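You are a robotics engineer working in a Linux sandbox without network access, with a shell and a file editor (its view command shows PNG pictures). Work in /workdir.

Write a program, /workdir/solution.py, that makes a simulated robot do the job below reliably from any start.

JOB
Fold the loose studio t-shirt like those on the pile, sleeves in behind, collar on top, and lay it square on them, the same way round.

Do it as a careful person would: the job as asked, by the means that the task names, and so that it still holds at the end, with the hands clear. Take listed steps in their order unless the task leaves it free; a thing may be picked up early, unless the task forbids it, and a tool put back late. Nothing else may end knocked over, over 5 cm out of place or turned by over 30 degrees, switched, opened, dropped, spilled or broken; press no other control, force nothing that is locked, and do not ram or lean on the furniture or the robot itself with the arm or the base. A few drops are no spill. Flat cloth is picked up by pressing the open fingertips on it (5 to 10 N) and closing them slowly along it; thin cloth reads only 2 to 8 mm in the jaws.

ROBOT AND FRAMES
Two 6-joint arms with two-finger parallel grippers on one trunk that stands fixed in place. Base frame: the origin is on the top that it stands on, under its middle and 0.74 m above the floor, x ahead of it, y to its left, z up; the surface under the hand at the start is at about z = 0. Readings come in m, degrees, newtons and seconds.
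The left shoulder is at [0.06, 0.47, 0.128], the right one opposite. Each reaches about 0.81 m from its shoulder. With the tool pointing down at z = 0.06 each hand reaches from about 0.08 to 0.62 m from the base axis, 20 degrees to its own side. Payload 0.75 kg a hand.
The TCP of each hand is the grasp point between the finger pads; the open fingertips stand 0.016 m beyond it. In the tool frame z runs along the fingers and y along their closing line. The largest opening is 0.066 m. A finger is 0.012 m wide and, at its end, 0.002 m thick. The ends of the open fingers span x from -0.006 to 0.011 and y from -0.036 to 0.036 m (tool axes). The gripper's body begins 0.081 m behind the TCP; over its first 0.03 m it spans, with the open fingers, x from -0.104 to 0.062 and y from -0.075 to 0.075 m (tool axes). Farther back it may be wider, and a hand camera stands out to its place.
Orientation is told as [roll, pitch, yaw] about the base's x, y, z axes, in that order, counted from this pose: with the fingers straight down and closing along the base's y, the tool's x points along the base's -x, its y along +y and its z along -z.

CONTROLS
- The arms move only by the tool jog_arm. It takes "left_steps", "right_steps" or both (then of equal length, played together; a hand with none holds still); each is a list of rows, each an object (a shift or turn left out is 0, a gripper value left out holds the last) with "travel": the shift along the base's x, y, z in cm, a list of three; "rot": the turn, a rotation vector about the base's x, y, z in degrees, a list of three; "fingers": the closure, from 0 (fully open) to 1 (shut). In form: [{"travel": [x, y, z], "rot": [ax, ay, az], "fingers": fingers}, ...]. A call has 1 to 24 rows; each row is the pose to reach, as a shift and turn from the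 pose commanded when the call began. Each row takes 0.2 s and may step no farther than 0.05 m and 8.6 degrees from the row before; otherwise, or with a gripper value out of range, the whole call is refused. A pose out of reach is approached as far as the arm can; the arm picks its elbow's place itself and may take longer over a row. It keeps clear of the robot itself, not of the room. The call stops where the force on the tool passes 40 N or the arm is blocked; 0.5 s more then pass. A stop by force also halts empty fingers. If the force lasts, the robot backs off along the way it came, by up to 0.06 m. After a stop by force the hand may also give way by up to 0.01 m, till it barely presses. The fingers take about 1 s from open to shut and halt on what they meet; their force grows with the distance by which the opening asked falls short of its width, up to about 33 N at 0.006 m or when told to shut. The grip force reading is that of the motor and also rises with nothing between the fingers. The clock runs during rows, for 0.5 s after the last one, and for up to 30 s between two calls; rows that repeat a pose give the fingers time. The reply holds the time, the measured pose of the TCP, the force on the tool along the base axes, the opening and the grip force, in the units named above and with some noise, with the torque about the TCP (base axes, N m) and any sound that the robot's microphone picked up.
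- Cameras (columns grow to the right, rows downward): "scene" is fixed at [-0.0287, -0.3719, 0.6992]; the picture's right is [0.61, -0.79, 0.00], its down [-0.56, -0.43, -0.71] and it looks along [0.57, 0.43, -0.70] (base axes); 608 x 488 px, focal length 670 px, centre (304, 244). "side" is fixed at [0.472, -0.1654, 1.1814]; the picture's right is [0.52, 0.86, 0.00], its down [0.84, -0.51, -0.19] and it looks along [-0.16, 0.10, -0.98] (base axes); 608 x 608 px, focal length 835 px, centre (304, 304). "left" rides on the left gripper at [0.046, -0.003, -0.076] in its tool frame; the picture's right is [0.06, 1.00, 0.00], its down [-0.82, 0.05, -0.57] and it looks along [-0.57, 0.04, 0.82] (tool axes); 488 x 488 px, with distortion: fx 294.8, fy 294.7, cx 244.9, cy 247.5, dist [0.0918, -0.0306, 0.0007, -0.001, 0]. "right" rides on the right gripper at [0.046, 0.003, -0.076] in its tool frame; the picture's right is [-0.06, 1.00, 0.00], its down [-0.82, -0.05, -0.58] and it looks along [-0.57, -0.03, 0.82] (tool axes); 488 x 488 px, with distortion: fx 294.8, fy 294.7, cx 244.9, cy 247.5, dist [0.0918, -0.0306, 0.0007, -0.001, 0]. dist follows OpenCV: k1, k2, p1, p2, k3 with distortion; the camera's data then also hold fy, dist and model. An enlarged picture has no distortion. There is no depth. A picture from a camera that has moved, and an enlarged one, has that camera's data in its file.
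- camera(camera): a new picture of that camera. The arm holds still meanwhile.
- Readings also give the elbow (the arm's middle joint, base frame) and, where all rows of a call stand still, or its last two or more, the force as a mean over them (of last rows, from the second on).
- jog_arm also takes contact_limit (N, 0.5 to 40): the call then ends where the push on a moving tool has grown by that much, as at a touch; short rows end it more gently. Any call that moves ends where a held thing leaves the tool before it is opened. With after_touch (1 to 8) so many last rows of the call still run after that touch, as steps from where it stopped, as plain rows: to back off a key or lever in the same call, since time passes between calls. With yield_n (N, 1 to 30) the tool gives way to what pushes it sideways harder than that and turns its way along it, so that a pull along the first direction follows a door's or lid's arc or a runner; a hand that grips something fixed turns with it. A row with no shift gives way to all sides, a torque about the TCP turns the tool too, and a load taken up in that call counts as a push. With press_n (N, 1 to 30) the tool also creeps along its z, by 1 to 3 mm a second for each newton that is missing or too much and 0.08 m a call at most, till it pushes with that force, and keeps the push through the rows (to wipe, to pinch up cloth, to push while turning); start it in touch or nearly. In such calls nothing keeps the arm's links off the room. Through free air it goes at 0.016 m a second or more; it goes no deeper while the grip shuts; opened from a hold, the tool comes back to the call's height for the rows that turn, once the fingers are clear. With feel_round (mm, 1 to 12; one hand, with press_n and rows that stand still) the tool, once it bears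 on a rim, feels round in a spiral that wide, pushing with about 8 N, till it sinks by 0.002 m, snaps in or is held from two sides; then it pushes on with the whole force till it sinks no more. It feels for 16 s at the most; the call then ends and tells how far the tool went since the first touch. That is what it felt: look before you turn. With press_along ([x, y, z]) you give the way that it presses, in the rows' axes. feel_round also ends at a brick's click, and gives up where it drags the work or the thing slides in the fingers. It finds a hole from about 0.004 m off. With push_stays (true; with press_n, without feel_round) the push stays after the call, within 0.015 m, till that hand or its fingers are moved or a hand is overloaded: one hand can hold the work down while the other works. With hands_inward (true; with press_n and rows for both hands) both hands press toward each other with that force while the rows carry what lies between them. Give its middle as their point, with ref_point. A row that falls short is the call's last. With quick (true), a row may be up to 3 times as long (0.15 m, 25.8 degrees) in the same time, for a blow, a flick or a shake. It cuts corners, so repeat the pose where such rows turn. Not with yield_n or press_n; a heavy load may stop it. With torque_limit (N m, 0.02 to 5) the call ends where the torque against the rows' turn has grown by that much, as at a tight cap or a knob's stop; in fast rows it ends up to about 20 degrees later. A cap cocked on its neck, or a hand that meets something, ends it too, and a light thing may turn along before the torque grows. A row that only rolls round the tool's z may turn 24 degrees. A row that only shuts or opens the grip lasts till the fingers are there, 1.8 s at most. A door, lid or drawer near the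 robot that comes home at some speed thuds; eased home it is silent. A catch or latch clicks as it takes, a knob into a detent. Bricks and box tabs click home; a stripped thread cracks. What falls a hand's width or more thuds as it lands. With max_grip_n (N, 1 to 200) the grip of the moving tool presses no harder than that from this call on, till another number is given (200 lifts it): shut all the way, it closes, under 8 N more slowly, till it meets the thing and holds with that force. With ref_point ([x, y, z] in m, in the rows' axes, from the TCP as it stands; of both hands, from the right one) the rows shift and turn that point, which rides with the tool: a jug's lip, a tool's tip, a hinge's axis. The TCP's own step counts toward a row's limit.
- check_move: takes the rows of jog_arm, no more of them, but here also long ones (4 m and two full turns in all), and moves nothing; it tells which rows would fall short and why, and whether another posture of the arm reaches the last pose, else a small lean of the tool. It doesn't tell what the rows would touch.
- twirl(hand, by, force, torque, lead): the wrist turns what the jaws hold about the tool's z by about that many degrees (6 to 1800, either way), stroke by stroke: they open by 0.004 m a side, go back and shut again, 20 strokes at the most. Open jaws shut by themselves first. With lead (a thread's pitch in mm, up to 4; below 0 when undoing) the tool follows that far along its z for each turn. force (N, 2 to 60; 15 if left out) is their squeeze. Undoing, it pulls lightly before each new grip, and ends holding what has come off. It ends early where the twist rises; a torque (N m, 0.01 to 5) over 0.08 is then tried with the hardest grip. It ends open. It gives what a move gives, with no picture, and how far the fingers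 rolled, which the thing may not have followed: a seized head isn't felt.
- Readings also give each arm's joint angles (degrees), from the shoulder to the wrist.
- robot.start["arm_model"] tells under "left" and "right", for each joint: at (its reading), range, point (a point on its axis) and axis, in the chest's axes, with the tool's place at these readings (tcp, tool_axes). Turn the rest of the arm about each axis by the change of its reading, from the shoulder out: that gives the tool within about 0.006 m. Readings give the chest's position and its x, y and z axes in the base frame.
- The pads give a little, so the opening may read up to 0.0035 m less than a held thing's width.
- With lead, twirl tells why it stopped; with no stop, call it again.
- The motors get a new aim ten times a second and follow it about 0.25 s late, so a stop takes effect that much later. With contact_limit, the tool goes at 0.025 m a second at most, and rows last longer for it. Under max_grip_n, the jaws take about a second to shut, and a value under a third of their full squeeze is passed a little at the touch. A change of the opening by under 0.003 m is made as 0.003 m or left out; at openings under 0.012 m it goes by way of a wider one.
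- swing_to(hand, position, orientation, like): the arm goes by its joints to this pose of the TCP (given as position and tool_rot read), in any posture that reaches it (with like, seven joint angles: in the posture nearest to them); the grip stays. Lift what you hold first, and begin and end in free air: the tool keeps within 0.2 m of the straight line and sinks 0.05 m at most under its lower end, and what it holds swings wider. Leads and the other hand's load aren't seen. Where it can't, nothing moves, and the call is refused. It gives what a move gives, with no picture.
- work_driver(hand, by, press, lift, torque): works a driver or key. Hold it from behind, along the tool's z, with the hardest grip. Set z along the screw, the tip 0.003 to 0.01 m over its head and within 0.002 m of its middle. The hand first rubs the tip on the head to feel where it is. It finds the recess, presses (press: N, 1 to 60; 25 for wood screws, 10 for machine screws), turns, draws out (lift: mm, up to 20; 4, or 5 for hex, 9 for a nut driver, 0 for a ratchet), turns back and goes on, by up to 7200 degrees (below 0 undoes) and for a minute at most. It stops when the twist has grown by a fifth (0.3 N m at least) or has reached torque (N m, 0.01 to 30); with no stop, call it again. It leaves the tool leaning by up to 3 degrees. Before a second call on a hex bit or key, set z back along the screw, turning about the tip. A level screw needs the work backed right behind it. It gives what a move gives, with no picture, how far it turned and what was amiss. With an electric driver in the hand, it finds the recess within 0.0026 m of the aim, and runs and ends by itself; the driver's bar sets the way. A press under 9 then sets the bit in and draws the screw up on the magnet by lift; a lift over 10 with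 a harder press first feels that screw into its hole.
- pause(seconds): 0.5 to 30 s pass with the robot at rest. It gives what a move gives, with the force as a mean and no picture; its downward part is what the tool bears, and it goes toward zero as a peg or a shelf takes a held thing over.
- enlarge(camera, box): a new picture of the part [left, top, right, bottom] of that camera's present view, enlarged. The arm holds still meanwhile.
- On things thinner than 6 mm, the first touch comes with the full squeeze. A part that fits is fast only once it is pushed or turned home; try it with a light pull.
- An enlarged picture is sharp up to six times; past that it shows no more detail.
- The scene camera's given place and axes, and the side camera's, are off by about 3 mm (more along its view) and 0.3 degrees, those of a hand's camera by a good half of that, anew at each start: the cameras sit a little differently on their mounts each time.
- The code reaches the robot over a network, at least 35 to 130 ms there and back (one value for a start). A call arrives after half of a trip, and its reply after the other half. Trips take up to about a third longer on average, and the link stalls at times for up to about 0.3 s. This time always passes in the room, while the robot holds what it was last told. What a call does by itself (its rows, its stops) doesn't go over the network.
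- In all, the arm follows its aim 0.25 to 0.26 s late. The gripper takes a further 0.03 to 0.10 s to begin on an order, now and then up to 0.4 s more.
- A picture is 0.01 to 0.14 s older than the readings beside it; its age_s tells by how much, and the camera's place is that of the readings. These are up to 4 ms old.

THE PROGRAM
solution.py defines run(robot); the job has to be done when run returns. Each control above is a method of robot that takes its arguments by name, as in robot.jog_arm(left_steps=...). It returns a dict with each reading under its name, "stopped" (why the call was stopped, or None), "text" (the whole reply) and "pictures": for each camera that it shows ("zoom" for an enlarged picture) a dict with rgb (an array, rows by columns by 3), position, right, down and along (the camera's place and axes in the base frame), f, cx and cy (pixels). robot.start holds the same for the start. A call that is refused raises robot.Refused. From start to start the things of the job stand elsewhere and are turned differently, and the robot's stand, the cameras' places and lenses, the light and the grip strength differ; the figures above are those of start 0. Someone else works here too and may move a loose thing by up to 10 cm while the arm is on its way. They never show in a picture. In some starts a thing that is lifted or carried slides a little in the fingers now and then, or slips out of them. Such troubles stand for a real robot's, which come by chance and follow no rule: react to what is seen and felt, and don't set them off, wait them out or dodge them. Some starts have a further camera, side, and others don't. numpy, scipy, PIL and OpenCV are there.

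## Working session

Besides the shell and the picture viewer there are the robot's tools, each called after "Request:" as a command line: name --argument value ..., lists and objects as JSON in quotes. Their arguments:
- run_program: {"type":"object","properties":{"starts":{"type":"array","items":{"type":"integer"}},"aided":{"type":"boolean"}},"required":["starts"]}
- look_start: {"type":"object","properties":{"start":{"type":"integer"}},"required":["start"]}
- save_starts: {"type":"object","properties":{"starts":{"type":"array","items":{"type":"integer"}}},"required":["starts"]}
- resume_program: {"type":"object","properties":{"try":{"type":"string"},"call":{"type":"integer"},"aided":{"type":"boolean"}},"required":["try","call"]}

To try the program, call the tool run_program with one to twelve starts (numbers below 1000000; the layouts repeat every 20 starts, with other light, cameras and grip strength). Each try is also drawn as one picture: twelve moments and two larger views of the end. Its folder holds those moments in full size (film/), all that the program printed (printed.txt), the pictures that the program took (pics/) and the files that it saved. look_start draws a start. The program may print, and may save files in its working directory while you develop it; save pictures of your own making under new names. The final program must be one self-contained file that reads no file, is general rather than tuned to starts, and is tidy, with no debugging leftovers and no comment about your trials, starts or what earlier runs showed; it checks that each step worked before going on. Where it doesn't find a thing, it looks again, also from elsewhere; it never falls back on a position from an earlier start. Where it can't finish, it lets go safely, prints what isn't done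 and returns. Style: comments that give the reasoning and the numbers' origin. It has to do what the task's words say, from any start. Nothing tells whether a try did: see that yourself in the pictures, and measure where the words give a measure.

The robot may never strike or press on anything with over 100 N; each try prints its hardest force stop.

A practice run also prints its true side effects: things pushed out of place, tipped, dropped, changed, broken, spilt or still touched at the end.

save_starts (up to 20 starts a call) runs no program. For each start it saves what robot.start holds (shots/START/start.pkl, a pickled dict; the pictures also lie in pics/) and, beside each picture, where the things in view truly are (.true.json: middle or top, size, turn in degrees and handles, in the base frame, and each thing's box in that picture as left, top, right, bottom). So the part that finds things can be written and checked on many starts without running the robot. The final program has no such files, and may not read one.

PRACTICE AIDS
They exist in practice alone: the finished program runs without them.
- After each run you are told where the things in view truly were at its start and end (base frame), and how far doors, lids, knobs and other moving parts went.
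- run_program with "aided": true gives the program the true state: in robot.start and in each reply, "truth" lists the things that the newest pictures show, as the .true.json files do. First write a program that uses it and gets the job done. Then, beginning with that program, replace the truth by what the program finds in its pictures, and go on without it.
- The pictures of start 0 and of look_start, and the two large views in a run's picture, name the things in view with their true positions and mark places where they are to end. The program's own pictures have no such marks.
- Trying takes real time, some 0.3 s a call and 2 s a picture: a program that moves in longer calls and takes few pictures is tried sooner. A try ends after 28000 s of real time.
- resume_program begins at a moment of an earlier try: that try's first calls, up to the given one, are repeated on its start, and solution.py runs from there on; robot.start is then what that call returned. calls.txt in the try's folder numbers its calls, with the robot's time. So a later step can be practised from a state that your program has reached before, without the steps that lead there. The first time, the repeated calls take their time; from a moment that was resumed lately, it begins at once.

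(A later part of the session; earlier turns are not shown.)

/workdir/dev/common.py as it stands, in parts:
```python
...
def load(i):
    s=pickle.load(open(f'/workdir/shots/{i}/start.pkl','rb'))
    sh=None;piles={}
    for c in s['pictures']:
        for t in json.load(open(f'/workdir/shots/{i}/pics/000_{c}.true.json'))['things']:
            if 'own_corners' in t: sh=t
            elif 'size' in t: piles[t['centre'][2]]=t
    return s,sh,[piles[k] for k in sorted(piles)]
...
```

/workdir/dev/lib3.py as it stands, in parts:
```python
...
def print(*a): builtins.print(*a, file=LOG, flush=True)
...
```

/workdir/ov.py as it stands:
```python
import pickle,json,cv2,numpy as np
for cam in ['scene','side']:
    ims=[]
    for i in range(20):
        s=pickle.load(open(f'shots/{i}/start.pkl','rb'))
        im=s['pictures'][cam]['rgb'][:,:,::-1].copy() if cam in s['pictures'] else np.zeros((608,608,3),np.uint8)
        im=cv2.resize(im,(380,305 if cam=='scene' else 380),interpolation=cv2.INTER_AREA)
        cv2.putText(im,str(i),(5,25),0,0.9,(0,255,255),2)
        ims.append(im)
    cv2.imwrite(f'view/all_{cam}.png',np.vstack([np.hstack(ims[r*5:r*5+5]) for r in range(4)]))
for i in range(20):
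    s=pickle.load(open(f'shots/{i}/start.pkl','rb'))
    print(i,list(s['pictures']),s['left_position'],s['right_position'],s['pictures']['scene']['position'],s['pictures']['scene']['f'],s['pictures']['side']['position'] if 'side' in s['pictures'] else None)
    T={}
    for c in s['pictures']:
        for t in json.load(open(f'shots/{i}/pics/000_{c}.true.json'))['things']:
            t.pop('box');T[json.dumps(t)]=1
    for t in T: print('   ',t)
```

Request:
run_program --starts '[6020,6022,6027,6030,6033,6035,6120,6122,6127,6130,6133,6135]' --aided true

```text
start 6020: the program ran to its end; ended at 141 s after 102 calls; force stops 0; side effects: none; picture: runs/075_start6020/film.png
truly, at the start (base frame, m): blue studio t-shirt middle [0.431, -0.164, 0.002], its own corners (two of the hem, then the upper outer ends) [[0.192, -0.079, 0.002], [0.279, -0.367, 0.002], [0.595, -0.355, 0.003], [0.462, 0.086, 0.003]], the middle of its top edge [0.604, -0.112, 0.002], 100% lying open; folded blue t-shirt middle [0.231, 0.238, 0.03], turned -111.0 degrees; folded blue t-shirt middle [0.231, 0.229, 0.01], turned -114.0 degrees
truly, at the end (base frame, m): blue studio t-shirt middle [0.224, 0.246, 0.053], its own corners (two of the hem, then the upper outer ends) [[0.342, 0.246, 0.054], [0.309, 0.166, 0.055], [0.246, 0.303, 0.056], [0.242, 0.205, 0.056]], the middle of its top edge [0.305, 0.218, 0.061], 28% lying open; folded blue t-shirt middle [0.231, 0.238, 0.03], turned -111.0 degrees; folded blue t-shirt middle [0.231, 0.229, 0.01], turned -114.0 degrees
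pinch 0.003 0.0042
pinch 0.0034 0.0031
S 386 156
pinch 0.0068 0.0064
P 192 170
NOTE 113.9 stopped in row 6 (left hand): the held thing left the tool; the commanded pose i []
pinch 0.0097
seen [-87 101  95 -90]
seen [-87 102  89 -92]

start 6022: the program ran to its end; ended at 129 s after 81 calls; force stops 0; side effects: none; picture: runs/075_start6022/film.png
truly, at the start (base frame, m): blue studio t-shirt middle [0.302, -0.11, 0.002], its own corners (two of the hem, then the upper outer ends) [[0.106, 0.053, 0.002], [0.088, -0.248, 0.002], [0.388, -0.346, 0.003], [0.417, 0.113, 0.003]], the middle of its top edge [0.482, -0.121, 0.002], 100% lying open; folded blue t-shirt middle [0.308, 0.332, 0.03], turned -111.0 degrees; folded blue t-shirt middle [0.307, 0.323, 0.01], turned -113.0 degrees
truly, at the end (base frame, m): blue studio t-shirt middle [0.299, 0.331, 0.052], its own corners (two of the hem, then the upper outer ends) [[0.407, 0.332, 0.055], [0.383, 0.249, 0.051], [0.324, 0.384, 0.054], [0.323, 0.292, 0.052]], the middle of its top edge [0.382, 0.298, 0.047], 29% lying open; folded blue t-shirt middle [0.308, 0.332, 0.03], turned -111.0 degrees; folded blue t-shirt middle [0.307, 0.323, 0.01], turned -113.0 degrees
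pinch 0.0038 0.0037
S 378 157
pinch 0.0082 0.0072
P 191 172
pinch 0.0098
seen [-90  91  91 -99]
seen [-91  90  82 -98]

start 6027: the program ran to its end; ended at 146 s after 102 calls; force stops 0; side effects: none; picture: runs/075_start6027/film.png
truly, at the start (base frame, m): blue studio t-shirt middle [0.412, -0.194, 0.002], its own corners (two of the hem, then the upper outer ends) [[0.19, -0.07, 0.002], [0.227, -0.369, 0.002], [0.54, -0.41, 0.003], [0.483, 0.046, 0.003]], the middle of its top edge [0.591, -0.172, 0.002], 100% lying open; folded blue t-shirt middle [0.419, 0.239, 0.03], turned -92.0 degrees; folded blue t-shirt middle [0.425, 0.232, 0.01], turned -95.0 degrees
truly, at the end (base frame, m): blue studio t-shirt middle [0.416, 0.246, 0.051], its own corners (two of the hem, then the upper outer ends) [[0.517, 0.303, 0.048], [0.523, 0.188, 0.05], [0.434, 0.275, 0.046], [0.449, 0.205, 0.054]], the middle of its top edge [0.503, 0.237, 0.047], 29% lying open; folded blue t-shirt middle [0.419, 0.239, 0.03], turned -92.0 degrees; folded blue t-shirt middle [0.425, 0.232, 0.01], turned -95.0 degrees
pinch 0.0027 0.0034
pinch 0.0044 0.0037
S 386 165
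pinch 0.0075 0.0065
P 185 185
pinch 0.0092
seen [-94 101  96 -89]
seen [-94 100  96 -90]

start 6030: the program ran to its end; ended at 141 s after 102 calls; force stops 0; side effects: none; picture: runs/075_start6030/film.png
truly, at the start (base frame, m): blue studio t-shirt middle [0.42, -0.146, 0.002], its own corners (two of the hem, then the upper outer ends) [[0.193, -0.032, 0.002], [0.242, -0.328, 0.002], [0.557, -0.357, 0.003], [0.481, 0.097, 0.003]], the middle of its top edge [0.597, -0.116, 0.002], 100% lying open; folded blue t-shirt middle [0.24, 0.257, 0.03], turned -55.0 degrees; folded blue t-shirt middle [0.247, 0.251, 0.01], turned -58.0 degrees
truly, at the end (base frame, m): blue studio t-shirt middle [0.229, 0.244, 0.051], its own corners (two of the hem, then the upper outer ends) [[0.288, 0.354, 0.056], [0.343, 0.262, 0.049], [0.197, 0.303, 0.056], [0.275, 0.224, 0.055]], the middle of its top edge [0.305, 0.288, 0.048], 29% lying open; folded blue t-shirt middle [0.24, 0.257, 0.03], turned -55.0 degrees; folded blue t-shirt middle [0.247, 0.251, 0.01], turned -58.0 degrees
pinch 0.0035 0.0046
pinch 0.0038 0.0035
S 382 157
pinch 0.0072 0.007
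P 191 168
NOTE 115.0 stopped in row 7 (left hand): the held thing left the tool; the commanded pose i []
pinch 0.0084
seen [-96  82  90 -89]
seen [-96  84  90 -92]

start 6033: the program ran to its end; ended at 138 s after 98 calls; force stops 0; side effects: none; picture: runs/075_start6033/film.png
truly, at the start (base frame, m): blue studio t-shirt middle [0.398, -0.153, 0.002], its own corners (two of the hem, then the upper outer ends) [[0.187, -0.01, 0.002], [0.199, -0.311, 0.002], [0.507, -0.379, 0.003], [0.49, 0.081, 0.003]], the middle of its top edge [0.578, -0.146, 0.002], 100% lying open; folded blue t-shirt middle [0.223, 0.242, 0.03], turned -113.0 degrees; folded blue t-shirt middle [0.222, 0.233, 0.01], turned -116.0 degrees
truly, at the end (base frame, m): blue studio t-shirt middle [0.201, 0.245, 0.051], its own corners (two of the hem, then the upper outer ends) [[0.31, 0.224, 0.042], [0.285, 0.148, 0.052], [0.224, 0.286, 0.051], [0.199, 0.212, 0.053]], the middle of its top edge [0.274, 0.225, 0.052], 31% lying open; folded blue t-shirt middle [0.223, 0.242, 0.03], turned -113.0 degrees; folded blue t-shirt middle [0.222, 0.233, 0.01], turned -116.0 degrees
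pinch 0.0035 0.0035
S 384 167
pinch 0.0035 0.0065
Trying again: the pinch was too thin
S 366 168
pinch 0.0076 0.007
P 202 183
pinch 0.0084
seen [ -92   96   96 -106]
seen [ -92   95   90 -106]

start 6035: the program ran to its end; ended at 123 s after 81 calls; force stops 0; side effects: none; picture: runs/075_start6035/film.png
truly, at the start (base frame, m): blue studio t-shirt middle [0.349, -0.095, 0.002], its own corners (two of the hem, then the upper outer ends) [[0.143, 0.054, 0.002], [0.145, -0.247, 0.002], [0.452, -0.324, 0.003], [0.448, 0.136, 0.003]], the middle of its top edge [0.529, -0.093, 0.002], 100% lying open; folded blue t-shirt middle [0.355, 0.353, 0.03], turned -117.0 degrees; folded blue t-shirt middle [0.352, 0.344, 0.01], turned -119.0 degrees
truly, at the end (base frame, m): blue studio t-shirt middle [0.34, 0.348, 0.052], its own corners (two of the hem, then the upper outer ends) [[0.464, 0.355, 0.056], [0.417, 0.253, 0.051], [0.367, 0.372, 0.047], [0.368, 0.319, 0.049]], the middle of its top edge [0.417, 0.31, 0.047], 31% lying open; folded blue t-shirt middle [0.355, 0.353, 0.03], turned -117.0 degrees; folded blue t-shirt middle [0.352, 0.344, 0.01], turned -119.0 degrees
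pinch 0.0042 0.0045
S 386 165
pinch 0.0077 0.0062
P 189 188
pinch 0.0096
seen [ -98   92   79 -106]
seen [-100   91   77 -107]

start 6120: the program ran to its end; ended at 153 s after 102 calls; force stops 0; side effects: none; picture: runs/075_start6120/film.png
truly, at the start (base frame, m): blue studio t-shirt middle [0.431, -0.164, 0.002], its own corners (two of the hem, then the upper outer ends) [[0.192, -0.079, 0.002], [0.279, -0.367, 0.002], [0.595, -0.355, 0.003], [0.462, 0.086, 0.003]], the middle of its top edge [0.604, -0.112, 0.002], 100% lying open; folded blue t-shirt middle [0.231, 0.238, 0.03], turned -111.0 degrees; folded blue t-shirt middle [0.231, 0.229, 0.01], turned -114.0 degrees
truly, at the end (base frame, m): blue studio t-shirt middle [0.22, 0.236, 0.053], its own corners (two of the hem, then the upper outer ends) [[0.319, 0.248, 0.042], [0.305, 0.159, 0.048], [0.251, 0.289, 0.061], [0.224, 0.183, 0.06]], the middle of its top edge [0.303, 0.193, 0.054], 26% lying open; folded blue t-shirt middle [0.231, 0.238, 0.03], turned -111.0 degrees; folded blue t-shirt middle [0.231, 0.229, 0.01], turned -114.0 degrees
pinch 0.0038 0.0078
pinch 0.0038 0.0029
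S 381 152
pinch 0.007 0.0064
P 182 170
pinch 0.0096
seen [-96  84  79 -93]
seen [-97  85  81 -94]

start 6122: the program ran to its end; ended at 122 s after 81 calls; force stops 0; side effects: none; picture: runs/075_start6122/film.png
truly, at the start (base frame, m): blue studio t-shirt middle [0.302, -0.11, 0.002], its own corners (two of the hem, then the upper outer ends) [[0.106, 0.053, 0.002], [0.088, -0.248, 0.002], [0.388, -0.346, 0.003], [0.417, 0.113, 0.003]], the middle of its top edge [0.482, -0.121, 0.002], 100% lying open; folded blue t-shirt middle [0.308, 0.332, 0.03], turned -111.0 degrees; folded blue t-shirt middle [0.307, 0.323, 0.01], turned -113.0 degrees; measuring jug middle [0.488, -0.72, 0.243], turned -90.0 degrees
truly, at the end (base frame, m): blue studio t-shirt middle [0.297, 0.34, 0.053], its own corners (two of the hem, then the upper outer ends) [[0.392, 0.352, 0.042], [0.392, 0.273, 0.052], [0.335, 0.362, 0.051], [0.305, 0.307, 0.055]], the middle of its top edge [0.376, 0.302, 0.05], 28% lying open; folded blue t-shirt middle [0.308, 0.332, 0.03], turned -111.0 degrees; folded blue t-shirt middle [0.307, 0.323, 0.01], turned -113.0 degrees; measuring jug middle [0.488, -0.72, 0.243], turned -90.0 degrees
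pinch 0.0032 0.0032
S 383 165
pinch 0.0088 0.0088
P 182 181
pinch 0.0084
seen [ -93   94  109 -101]
seen [ -97   94   99 -100]

start 6127: the program ran to its end; ended at 142 s after 102 calls; force stops 0; side effects: none; picture: runs/075_start6127/film.png
truly, at the start (base frame, m): blue studio t-shirt middle [0.412, -0.194, 0.002], its own corners (two of the hem, then the upper outer ends) [[0.19, -0.07, 0.002], [0.227, -0.369, 0.002], [0.54, -0.41, 0.003], [0.483, 0.046, 0.003]], the middle of its top edge [0.591, -0.172, 0.002], 100% lying open; folded blue t-shirt middle [0.419, 0.239, 0.03], turned -92.0 degrees; folded blue t-shirt middle [0.425, 0.232, 0.01], turned -95.0 degrees
truly, at the end (base frame, m): blue studio t-shirt middle [0.408, 0.231, 0.051], its own corners (two of the hem, then the upper outer ends) [[0.513, 0.256, 0.056], [0.5, 0.163, 0.051], [0.426, 0.277, 0.051], [0.457, 0.204, 0.049]], the middle of its top edge [0.495, 0.225, 0.056], 28% lying open; folded blue t-shirt middle [0.419, 0.239, 0.03], turned -92.0 degrees; folded blue t-shirt middle [0.425, 0.232, 0.01], turned -95.0 degrees
pinch 0.0026 0.0039
pinch 0.004 0.004
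S 390 157
pinch 0.0066 0.0065
P 185 173
pinch 0.0076
seen [-97  93  84 -96]
seen [-101   96   82  -95]

start 6130: the program ran to its end; ended at 167 s after 102 calls; force stops 0; side effects: none; picture: runs/075_start6130/film.png
truly, at the start (base frame, m): blue studio t-shirt middle [0.42, -0.146, 0.002], its own corners (two of the hem, then the upper outer ends) [[0.193, -0.032, 0.002], [0.242, -0.328, 0.002], [0.557, -0.357, 0.003], [0.481, 0.097, 0.003]], the middle of its top edge [0.597, -0.116, 0.002], 100% lying open; folded blue t-shirt middle [0.24, 0.257, 0.03], turned -55.0 degrees; folded blue t-shirt middle [0.247, 0.251, 0.01], turned -58.0 degrees
truly, at the end (base frame, m): blue studio t-shirt middle [0.221, 0.255, 0.051], its own corners (two of the hem, then the upper outer ends) [[0.263, 0.356, 0.046], [0.316, 0.294, 0.049], [0.197, 0.307, 0.059], [0.274, 0.246, 0.055]], the middle of its top edge [0.306, 0.295, 0.051], 27% lying open; folded blue t-shirt middle [0.248, 0.253, 0.03], turned -54.0 degrees; folded blue t-shirt middle [0.252, 0.247, 0.01], turned -57.0 degrees
pinch 0.0031 0.0072
pinch 0.0045 0.0043
S 384 156
pinch 0.0066 0.0067
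P 182 171
NOTE 140.4 stopped in row 8 (left hand): the held thing left the tool; the commanded pose i []
pinch 0.0091
seen [-99  78  97 -87]
seen [-97  75 101 -90]

start 6133: the program ran to its end; ended at 152 s after 102 calls; force stops 0; side effects: none; picture: runs/075_start6133/film.png
truly, at the start (base frame, m): blue studio t-shirt middle [0.398, -0.153, 0.002], its own corners (two of the hem, then the upper outer ends) [[0.187, -0.01, 0.002], [0.199, -0.311, 0.002], [0.507, -0.379, 0.003], [0.49, 0.081, 0.003]], the middle of its top edge [0.578, -0.146, 0.002], 100% lying open; folded blue t-shirt middle [0.223, 0.242, 0.03], turned -113.0 degrees; folded blue t-shirt middle [0.222, 0.233, 0.01], turned -116.0 degrees
truly, at the end (base frame, m): blue studio t-shirt middle [0.205, 0.244, 0.052], its own corners (two of the hem, then the upper outer ends) [[0.309, 0.233, 0.042], [0.293, 0.151, 0.05], [0.226, 0.29, 0.056], [0.212, 0.203, 0.054]], the middle of its top edge [0.28, 0.205, 0.052], 29% lying open; folded blue t-shirt middle [0.223, 0.242, 0.03], turned -113.0 degrees; folded blue t-shirt middle [0.222, 0.233, 0.01], turned -116.0 degrees
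pinch 0.0029 0.0033
pinch 0.0035 0.0042
S 387 164
pinch 0.0066 0.0064
P 190 188
pinch 0.0092
seen [-92  91  87 -96]
seen [-92  89  80 -96]

start 6135: the program ran to its end; ended at 130 s after 81 calls; force stops 0; side effects: none; picture: runs/075_start6135/film.png
truly, at the start (base frame, m): blue studio t-shirt middle [0.349, -0.095, 0.002], its own corners (two of the hem, then the upper outer ends) [[0.143, 0.054, 0.002], [0.145, -0.247, 0.002], [0.452, -0.324, 0.003], [0.448, 0.136, 0.003]], the middle of its top edge [0.529, -0.093, 0.002], 100% lying open; folded blue t-shirt middle [0.355, 0.353, 0.03], turned -117.0 degrees; folded blue t-shirt middle [0.352, 0.344, 0.01], turned -119.0 degrees
truly, at the end (base frame, m): blue studio t-shirt middle [0.352, 0.351, 0.054], its own corners (two of the hem, then the upper outer ends) [[0.459, 0.342, 0.05], [0.421, 0.271, 0.05], [0.378, 0.385, 0.07], [0.362, 0.294, 0.059]], the middle of its top edge [0.424, 0.297, 0.048], 25% lying open; folded blue t-shirt middle [0.355, 0.353, 0.03], turned -117.0 degrees; folded blue t-shirt middle [0.352, 0.344, 0.01], turned -119.0 degrees
pinch 0.0042 0.0044
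S 385 159
pinch 0.0062 0.0075
P 186 172
pinch 0.0104
seen [-96  98  74 -99]
seen [-96  98  73 -98]
```

```bash
cd /workdir/dev; python3 sh2.py 075; OMP_NUM_THREADS=1 python3 rr.py 75 75 >/dev/null 2>&1; cp ../view/m.png ../view/m1.png; OMP_NUM_THREADS=1 python3 ov.py 075 6020,6022,6027,6030,6033,6035,6120,6122,6127,6130,6133,6135 0.15 left:-1:P
```

```text
075 6020  156   26  -14   64  -52  192  170   49  -37   64  -39   22   39  -47   58  -35   24   76    8  -87  102   89  -92
075 6022  157   33  -12   69  -38  191  172   64  -36   69  -24   18   40  -46   59  -27   15   81   -5  -91   90   82  -98
075 6027  165   23  -28   45  -52  185  185   64  -40   36  -38   15   66  -48   36  -34   17   84    1  -94  100   96  -90
075 6030  157   56  -13   73  -47  191  168   92  -16   82  -36   23   64  -43   74  -35   20   71  -12  -96   84   90  -92
075 6033  168   51  -19   48  -44  202  183   95  -40   45  -36   47   13  -66   37  -41   36   54    4  -92   95   90 -106
075 6035  165   47   -9   55  -39  189  188   70  -37   38  -15   22   61  -51   32  -14   24   75  -10 -100   91   77 -107
075 6120  152   52  -12   72  -47  182  170   82  -18   81  -37   10   57  -31   71  -38    5   83  -16  -97   85   81  -94
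075 6122  165   37  -11   59  -35  182  181  134  -20   42  -21   16   53  -21   42  -20   12   74   -4  -97   94   99 -100
075 6127  157   23  -21   59  -57  185  173   41  -25   56  -29   21   31  -62   49  -23   12   76  -11 -101   96   82  -95
075 6130  156   37  -14   61  -48  182  171   86   12   82  -21    3   75   -7   74  -21    4   72    0  -97   75  101  -90
075 6133  164   39  -24   57  -45  190  188  135  -40   64  -29   24   37  -44   57  -28   24   67  -12  -92   89   80  -96
075 6135  159   19  -11   54  -50  186  172   50  -27   54  -42    9   56  -24   58  -30   10   87  -19  -96   98   73  -98
      st |S W  hL   hR   cR   cL |P  L    W   hL   hR   cR   cL  h-n |E hL   hR   cR   cL  h-n neck x y | back front left right
    6078  160   37  -16   60  -46  188  177   80  -27   59  -31   19   49  -41   54  -29   17   75   -6  -95   92   87  -96
      50    5   12    6    8    6    6    7   29   15   16    8   10   17   16   14    8    9    8    8    4    7    9    5
```

View /workdir/view/m1.png

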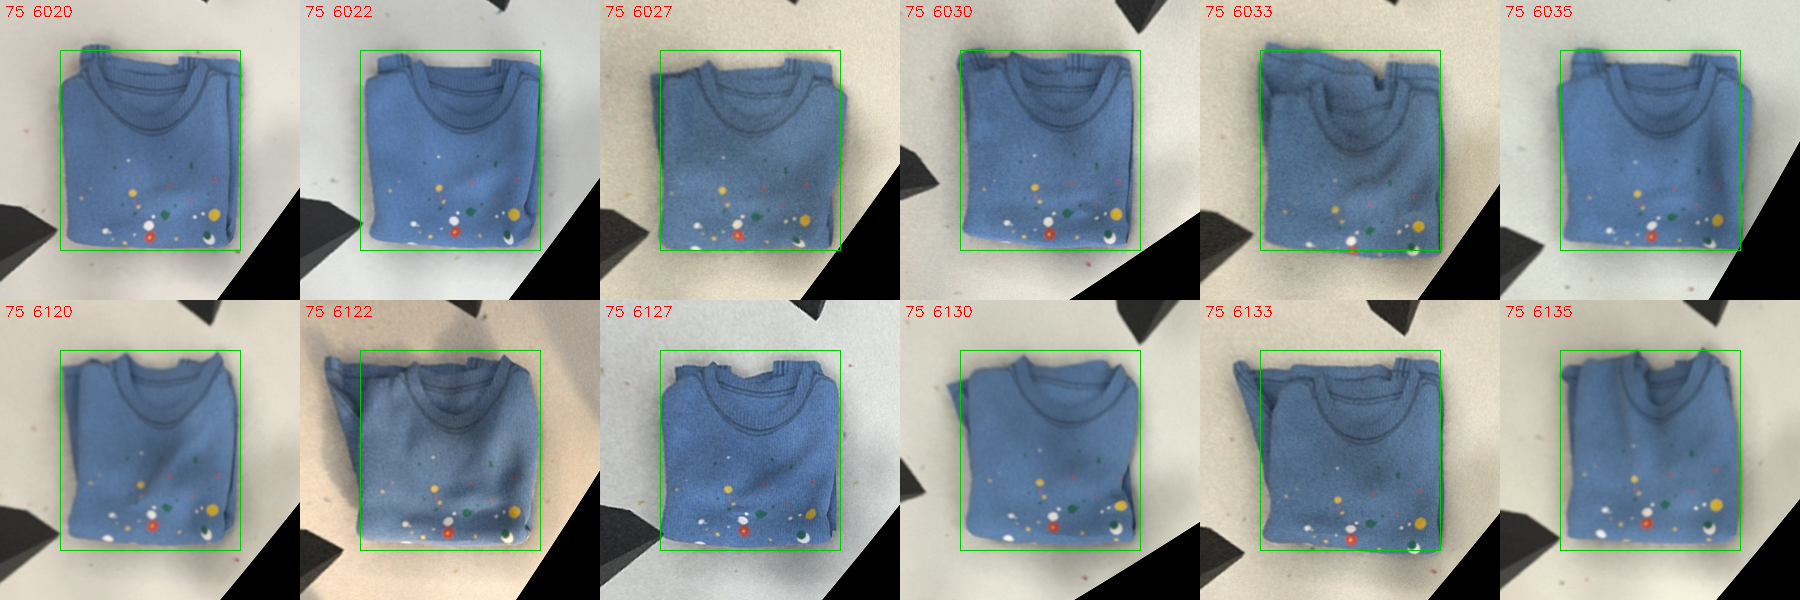

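View /workdir/view/m.png

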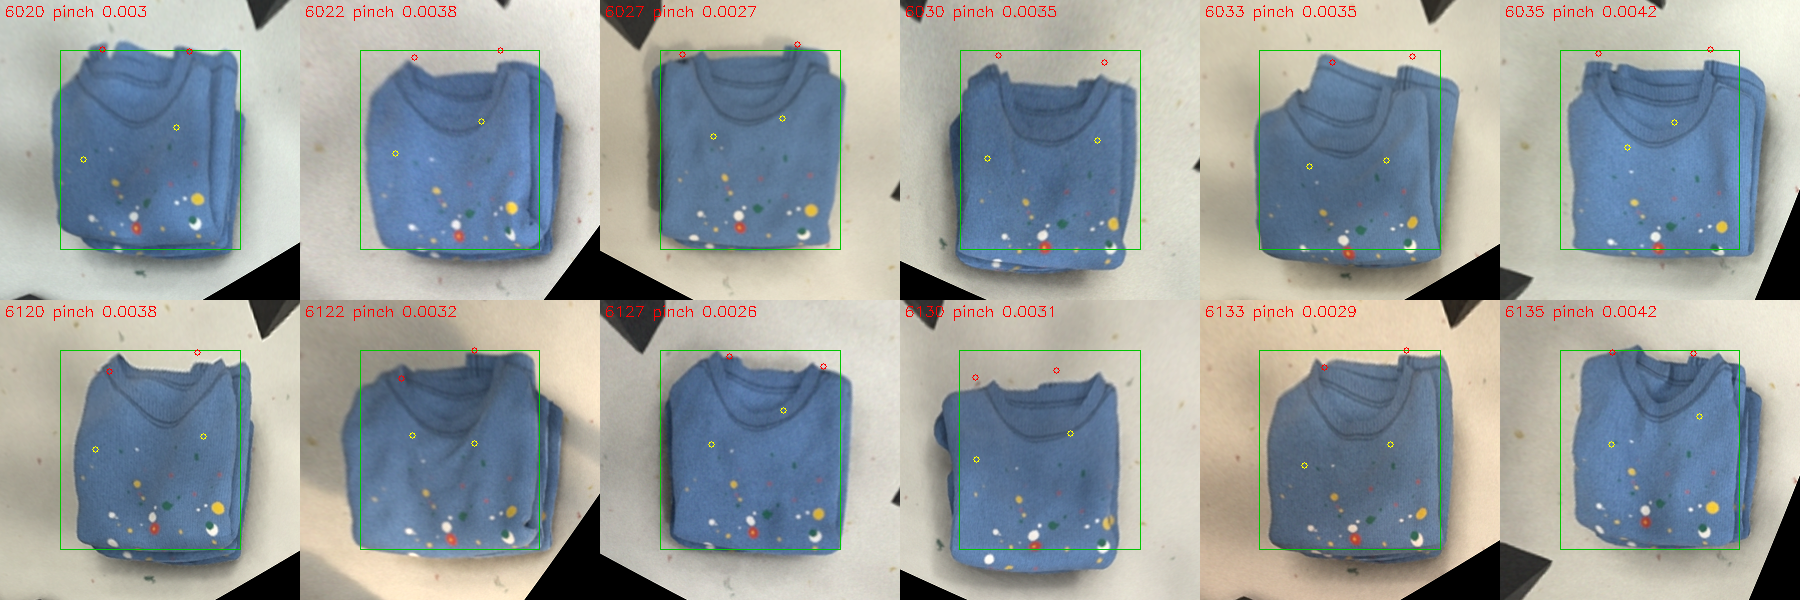

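```bash
cd /workdir/dev; python3 - <<'E'
import pickle
D=pickle.load(open('/workdir/runs/075_start6130/dump.pkl','rb'))
for d in D:
    P=[t['centre'] for t in d['truth'] or [] if t.get('size',[0])[0]==0.18]
    if P: print(round(d['clock'],1),d['tag'],d['camera'],P)
E
grep -v agree ../runs/075_start6130/log.txt | cut -c1-170 | tail -32; cat ../runs/075_start6130/calls.txt | tr '\n' ';' | cut -c1-2500
```

```text
2.5 find_shirt left [[0.24, 0.257, 0.03], [0.247, 0.251, 0.01]]
2.5 find_shirt scene [[0.24, 0.257, 0.03], [0.247, 0.251, 0.01]]
2.5 find_shirt side [[0.24, 0.257, 0.03], [0.247, 0.251, 0.01]]
5.2 find_shirt right [[0.24, 0.257, 0.03], [0.247, 0.251, 0.01]]
5.2 find_shirt left [[0.24, 0.257, 0.03], [0.247, 0.251, 0.01]]
10.7 find_pile left [[0.24, 0.257, 0.03], [0.247, 0.251, 0.01]]
12.2 find_pile left [[0.24, 0.257, 0.03], [0.247, 0.251, 0.01]]
16.9 take scene [[0.247, 0.251, 0.01], [0.24, 0.257, 0.03]]
16.9 take side [[0.247, 0.251, 0.01], [0.24, 0.257, 0.03]]
40.4 find_shirt left [[0.24, 0.257, 0.03], [0.247, 0.251, 0.01]]
40.4 find_shirt scene [[0.24, 0.257, 0.03], [0.247, 0.251, 0.01]]
40.4 find_shirt side [[0.24, 0.257, 0.03], [0.247, 0.251, 0.01]]
43.1 find_shirt right [[0.24, 0.257, 0.03], [0.247, 0.251, 0.01]]
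43.1 find_shirt left [[0.24, 0.257, 0.03], [0.247, 0.251, 0.01]]
47.6 take scene [[0.24, 0.257, 0.03], [0.247, 0.251, 0.01]]
47.6 take side [[0.24, 0.257, 0.03], [0.247, 0.251, 0.01]]
80.3 strip left [[0.24, 0.257, 0.03], [0.247, 0.251, 0.01]]
80.3 strip scene [[0.24, 0.257, 0.03], [0.247, 0.251, 0.01]]
80.3 strip side [[0.24, 0.257, 0.03], [0.247, 0.251, 0.01]]
82.7 strip right [[0.24, 0.257, 0.03], [0.247, 0.251, 0.01]]
87.4 take scene [[0.24, 0.257, 0.03], [0.247, 0.251, 0.01]]
87.4 take side [[0.24, 0.257, 0.03], [0.247, 0.251, 0.01]]
122.7 packet left [[0.24, 0.257, 0.03], [0.247, 0.251, 0.01]]
122.7 packet scene [[0.24, 0.257, 0.03], [0.247, 0.251, 0.01]]
122.7 packet side [[0.24, 0.257, 0.03], [0.247, 0.251, 0.01]]
125.2 packet right [[0.24, 0.257, 0.03], [0.247, 0.251, 0.01]]
128.7 find_pile left [[0.24, 0.257, 0.03], [0.247, 0.251, 0.01]]
132.7 take scene [[0.24, 0.257, 0.03], [0.247, 0.251, 0.01]]
132.7 take side [[0.24, 0.257, 0.03], [0.247, 0.251, 0.01]]
151.6 inspect left [[0.24, 0.257, 0.03], [0.247, 0.251, 0.01]]
167.2 inspect left [[0.248, 0.253, 0.03], [0.252, 0.247, 0.01]]
t=103.6 left [346 -44  46] err=[  0   3 -10] w=0.0065 q=[ 52.  34.  80.  36.  43. -55.] right [345 -93  46] err=[ 0 -1  0] w=0.0065 q=[ 43.  16. 109.  38.  38. -72.]
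t=107.6 left [491  57 215] err=[ 0 -3  2] w=0.0064 q=[ 37.  30.  53.  24.  68. -30.] right [512  -3 215] err=[-2  1 -5] w=0.0063 q=[ 35.  41.  43.  40.  66. -89.]
t=110.4 left [287 -41  42] err=[ 0 -1  5] w=0.0064 q=[ 69.  23.  99. -15.  20.  13.] right [ 309 -100   42] err=[-5  1  9] w=0.0063 q=[  45.   12.  116.   45.   38. -104.
t=117.1 left [235 -59  47] err=[ 1  8 -7] w=0.0304 q=[ 76.  24.  98. -22.  25.  25.] right [ 257 -119   47] err=[ 1 -3  7] w=0.0302 q=[  48.    3.  127.   46.   34. -103.
t=118.2 left [231 -47  87] err=[ 1  6 -2] w=0.0304 q=[ 76.  18.  96. -17.  33.  20.] right [ 261 -131   87] err=[ 0 -2  6] w=0.0302 q=[ 46.  -2. 124.  39.  41. -96.]
t=119.6 left [193  56 152] err=[2 5 6] w=0.0304 q=[ 78.  -6. 115. -17.  38.  20.] right [ 299 -235  152] err=[-3  0  6] w=0.0302 q=[  25.  -12.  122.   34.   64. -102.]
t=122.7 left [286  46 277] err=[-2  0 -6] w=0.066 q=[61. 19. 54.  5. 94.  3.] right [ 300 -330  220] err=[ 1 -3 -2] w=0.066 q=[ 30. -12. 103.  -1.  93. -11.]
t=125.2 left [320 240 220] err=[-2 -3  5] w=0.066 q=[41. -2. 91.  5. 90.  0.] right [ 290 -129  286] err=[ 4  0 -2] w=0.066 q=[56.  9. 65. -1. 99. -0.]
P 182 171
    (344 -49) 20.9 L 182 W 171 top 41 box [ 69 103][-83  69][-89 -88][ 92 -76] own [85 63][ 89 -11][ 1 59][ 28 -44] neck [ 84 -23]
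t=128.7 left [245 266 320] err=[ 0  4 -4] w=0.066 q=[ 36. -13.  85.  19. 108.  84.] right [ 300 -330  220] err=[-5  1  7] w=0.066 q=[ 31. -13. 102.  -1.  94. -10.]
pile (235 257) 35.2 L 187 W 173 err [-5  3] 0.2
t=131.4 left [337   6 186] err=[-1  2  1] w=0.066 q=[58. 31. 50.  5. 87. 84.]
t=132.7 left [337   6  81] err=[ 0 -5  4] w=0.066 q=[59. 35. 62.  4. 74. 84.]
t=134.0 left [337   6  46] err=[ 0 -2 -1] w=0.066 q=[59. 36. 68.  4. 67. 84.]
t=134.9 left [337   6  18] err=[ 2  1 -1] w=0.066 q=[58. 38. 71.  4. 63. 83.]
NOTE 140.4 stopped in row 8 (left hand): the held thing left the tool; the commanded pose i []
pinch 0.0091
   tips [ 3 -3  1]
t=142.8 left [339   3  46] err=[ 2 -2 10] w=0.0088 q=[58. 38. 62.  5. 72. 83.]
t=145.4 left [228 296  60] err=[-2  0 -2] w=0.0087 q=[ 45. -14. 137.   5.  55.  84.]
t=148.0 left [218 313  70] err=[-4  1 -3] w=0.0496 q=[ 44. -15. 136.   5.  63.  82.]
t=149.1 left [218 313 120] err=[-4  3 -4] w=0.0496 q=[ 43. -15. 126.   5.  78.  82.]
t=151.6 left [ 36 224 302] err=[6 2 1] w=0.0656 q=[113. -14.  92. -20. 111. 118.] right [ 300 -330  220] err=[ 2  1 -7] w=0.066 q=[ 31. -12. 104.  -1.  91. -10.]
seen [-99  78  97 -87]
    pile err [-5  3] 0.2 truly moved [0 0] 0 in true pile frame: top 88 box [78 80][-83  77][-94 -77][ 84 -76] own [79 63][ 89 -20][ 0 56][ 26 -33] neck [ 81 -14]
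grip [235 257  41] 0 0
t=154.3 left [244 312 141] err=[-5 -5  7] w=0.0496 q=[ 42. -15. 119.   4.  82.  81.]
t=164.9 left [290 247 101] err=[  0   2 -10] w=0.0496 q=[ 43.  -3. 118.   4.  63.  83.]
t=167.2 left [ 36 224 302] err=[ 5  1 -1] w=0.0656 q=[113. -14.  92. -19. 111. 118.] right [ 300 -330  220] err=[-1 -1  2] w=0.066 q=[ 31. -12. 102.  -1.  94. -10.]
seen [-97  75 101 -90]
    pile err [-9 11] -0.8 truly moved [ 4 -8] 1 in true pile frame: top 73 box [ 59 103][-97  93][-107  -62][ 75 -65] own [73 75][79 -7][-10  74][ 17 -21] neck [72  0]
1 2.5 s jog_arm;2 2.7 s camera;3 2.9 s camera;4 3.1 s camera;5 5.2 s jog_arm;6 5.3 s camera;7 5.5 s camera;8 10.7 s jog_arm;9 10.8 s camera;10 12.2 s jog_arm;11 12.3 s camera;12 15.7 s jog_arm;13 16.9 s jog_arm;14 17.1 s camera;15 17.3 s camera;16 18.3 s jog_arm;17 19.3 s jog_arm;18 21.0 s jog_arm;19 28.2 s jog_arm;20 29.1 s jog_arm;21 30.6 s jog_arm;22 32.1 s jog_arm;23 33.4 s jog_arm;24 34.9 s jog_arm;25 37.3 s jog_arm;26 40.4 s jog_arm;27 40.5 s camera;28 40.7 s camera;29 40.9 s camera;30 43.1 s jog_arm;31 43.3 s camera;32 43.5 s camera;33 46.4 s jog_arm;34 47.6 s jog_arm;35 47.8 s camera;36 48.0 s camera;37 48.9 s jog_arm;38 49.8 s jog_arm;39 51.4 s jog_arm;40 59.3 s jog_arm;41 60.1 s jog_arm;42 61.2 s jog_arm;43 64.2 s jog_arm;44 65.4 s jog_arm;45 67.8 s jog_arm;46 69.7 s jog_arm;47 72.8 s jog_arm;48 73.9 s jog_arm;49 75.2 s jog_arm;50 76.0 s jog_arm;51 77.4 s jog_arm;52 80.3 s jog_arm;53 80.5 s camera;54 80.7 s camera;55 80.9 s camera;56 82.7 s jog_arm;57 82.8 s camera;58 85.7 s jog_arm;59 87.4 s jog_arm;60 87.6 s camera;61 87.8 s camera;62 88.8 s jog_arm;63 89.8 s jog_arm;64 91.4 s jog_arm;65 101.7 s jog_arm;66 102.5 s jog_arm;67 103.6 s jog_arm;68 107.6 s jog_arm;69 110.4 s jog_arm;70 116.0 s jog_arm;71 117.1 s jog_arm;72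 118.2 s jog_arm;73 119.6 s jog_arm;74 122.7 s jog_arm;75 122.8 s camera;76 123.0 s camera;77 123.3 s camera;78 125.2 s jog_arm;79 125.3 s camera;80 128.7 s jog_arm;81 128.8 s camera;82 131.4 s jog_arm;83 132.7 s jog_arm;84 132.8 s camera;85 133.0 s camera;86 134.0 s jog_arm;87 134.9 s jog_arm;88 136.5 s jog_arm;89 140.4 s jog_arm;90 141.7 s jog_arm;91 142.8 s jog_arm;92 145.4 s jog_arm;93 146.7 s jog_arm;94 148.0 s jog_arm;95 149.1 s jog_arm;96 151.6 s jog_arm;97 151.7 s camera;98 154.3 s jog_arm;99 159.9 s jog_arm;100 164.9 s jog_arm;101 167.2 s jog_arm;102 167.4 s camera;
```

View /workdir/runs/075_start6130/film.png

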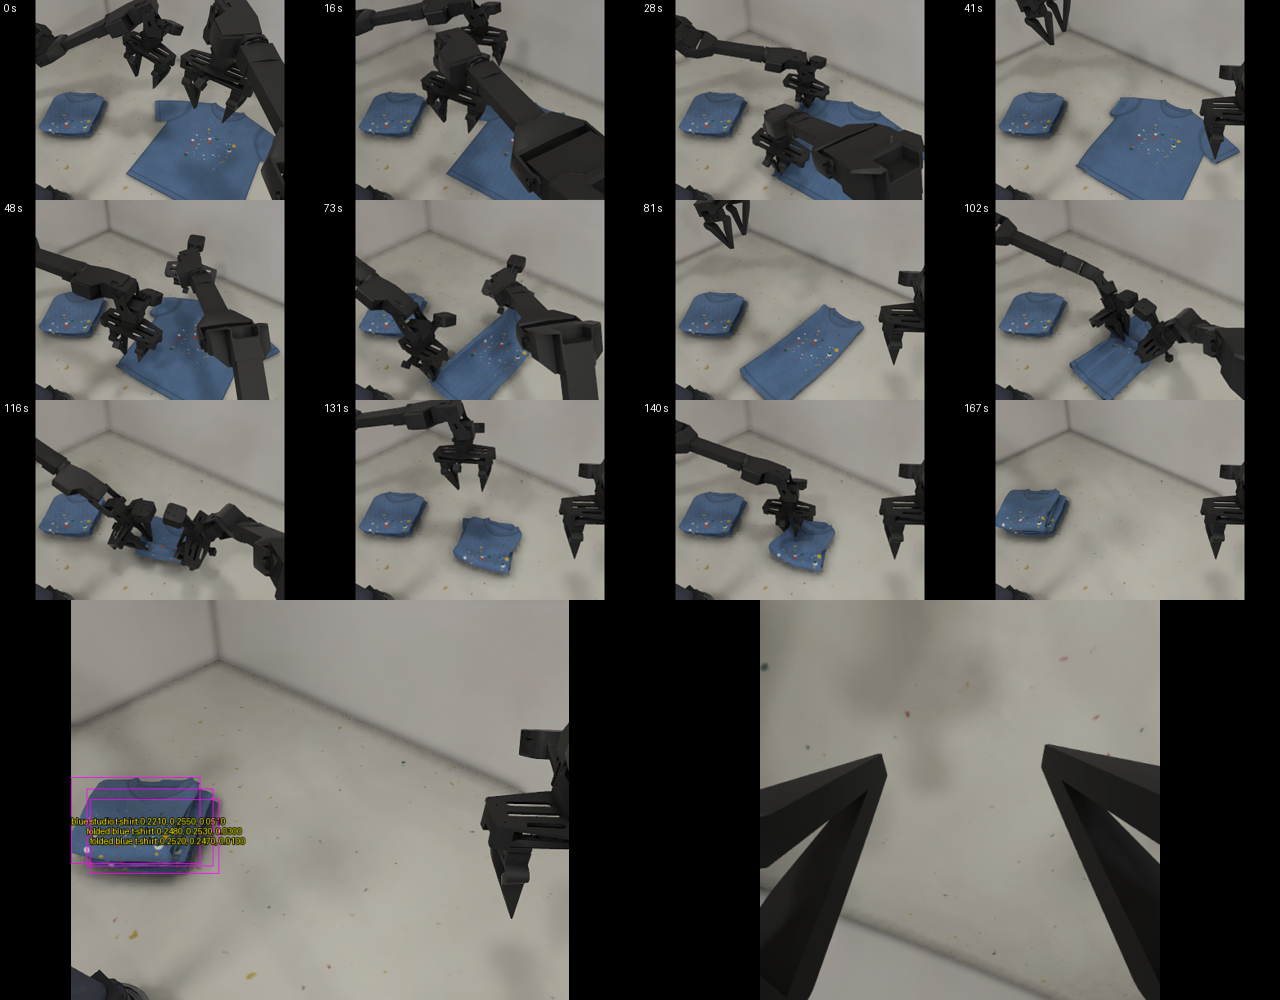

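```bash
cd /workdir/dev; python3 tw.py 075 067; for s in 6020 6022 6027 6030 6033 6035; do grep "in true pile" ../runs/075_start$s/log.txt | tail -1 | cut -c1-200; done; grep -h "^t=" ../runs/075_start*/log.txt | grep " 101\] err" | sed 's/.*err=//; s/w=.*//' | tr '\n' ' '
```

```text
lay n  turn  dir dist | axis d_axis back d_back necky neckx backy backx
15  4  -24.2   25.6  406.4   -0.6   -0.6   -3.1   -1.9   -4.5   80.0   -2.9  -81.8
 0  4  -22.7   43.8  310.3   -3.3   -1.2   -3.8   -2.1   -7.0   78.5    2.2  -84.1
13  4  -21.6   46.9  318.9    0.2    1.2   -3.3   -1.1   -0.5   69.0   -1.0  -90.4
 2  4  -19.7   26.9  388.3   -1.8   -0.3   -2.2   -0.3   -5.8   79.0   -0.6  -81.2
 7  4   -2.2  -11.7  299.0    0.5   -0.2   -3.5   -3.0    1.0   79.5   -0.2  -83.5
10  4   16.0  -15.6  330.0   -0.7    1.7   -3.8   -1.4   -2.0   76.0    0.2  -88.2
4 [ 0.05  0.   -0.4 ] sd 3.6 -> 3.5
5 [0.17 0.07 0.78] sd 2.9 -> 2.7
6 [ 0.05  0.04 -3.33] sd 3.5 -> 3.4
7 [ 0.1   0.06 -1.69] sd 3.5 -> 3.4
8 [ 0.2   0.04 -1.43] sd 9.6 -> 9.4
9 [-0.37 -0.25 77.26] sd 7.4 -> 6.8
10 [ 0.07  0.04 -0.2 ] sd 4.4 -> 4.4
    pile err [-4  2] -0.5 truly moved [0 0] 0 in true pile frame: top 74 box [-85  80][-89 -73][ 90 -91][99 58] own [101  47][ 99 -39][-9 66][ 22 -27] neck [76  8]
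    pile err [-9 -6] 0.4 truly moved [0 0] 0 in true pile frame: top 72 box [-88  78][-80 -87][ 94 -91][81 75] own [92 35][100 -51][-4 54][ 28 -32] neck [81 -5]
    pile err [-2  0] -0.2 truly moved [0 0] 0 in true pile frame: top 75 box [86 98][-80  92][-91 -78][ 98 -79] own [96 67][106 -47][14 37][ 31 -33] neck [84  1]
    pile err [-10   6] 0.1 truly moved [0 0] 0 in true pile frame: top 71 box [83 71][-84  82][-106  -78][  72 -106] own [95 52][ 87 -55][-9 62][ 10 -47] neck [ 71 -12]
    pile err [-10  -1] -0.2 truly moved [0 0] 0 in true pile frame: top 71 box [-96  83][-103  -94][  83 -114][41 89] own [87 17][ 94 -62][-16  41][-10 -37] neck [54  4]
    pile err [-7 -2] 0.1 truly moved [0 0] 0 in true pile frame: top 74 box [-87  78][-97 -99][  92 -100][93 68] own [96 51][101 -61][ 2 22][ 27 -24] neck [ 75 -10]
[ 3  1 -2]  [4 1 0]  [2 1 2]  [ 3  2 -8]  [ 2  1 -1]  [1 3 4]  [ 2  2 -1]  [1 0 1]  [ 4 -4 -3]  [  0   2 -10]  [ 1  1 -2]  [ 1 -1  1]  
```

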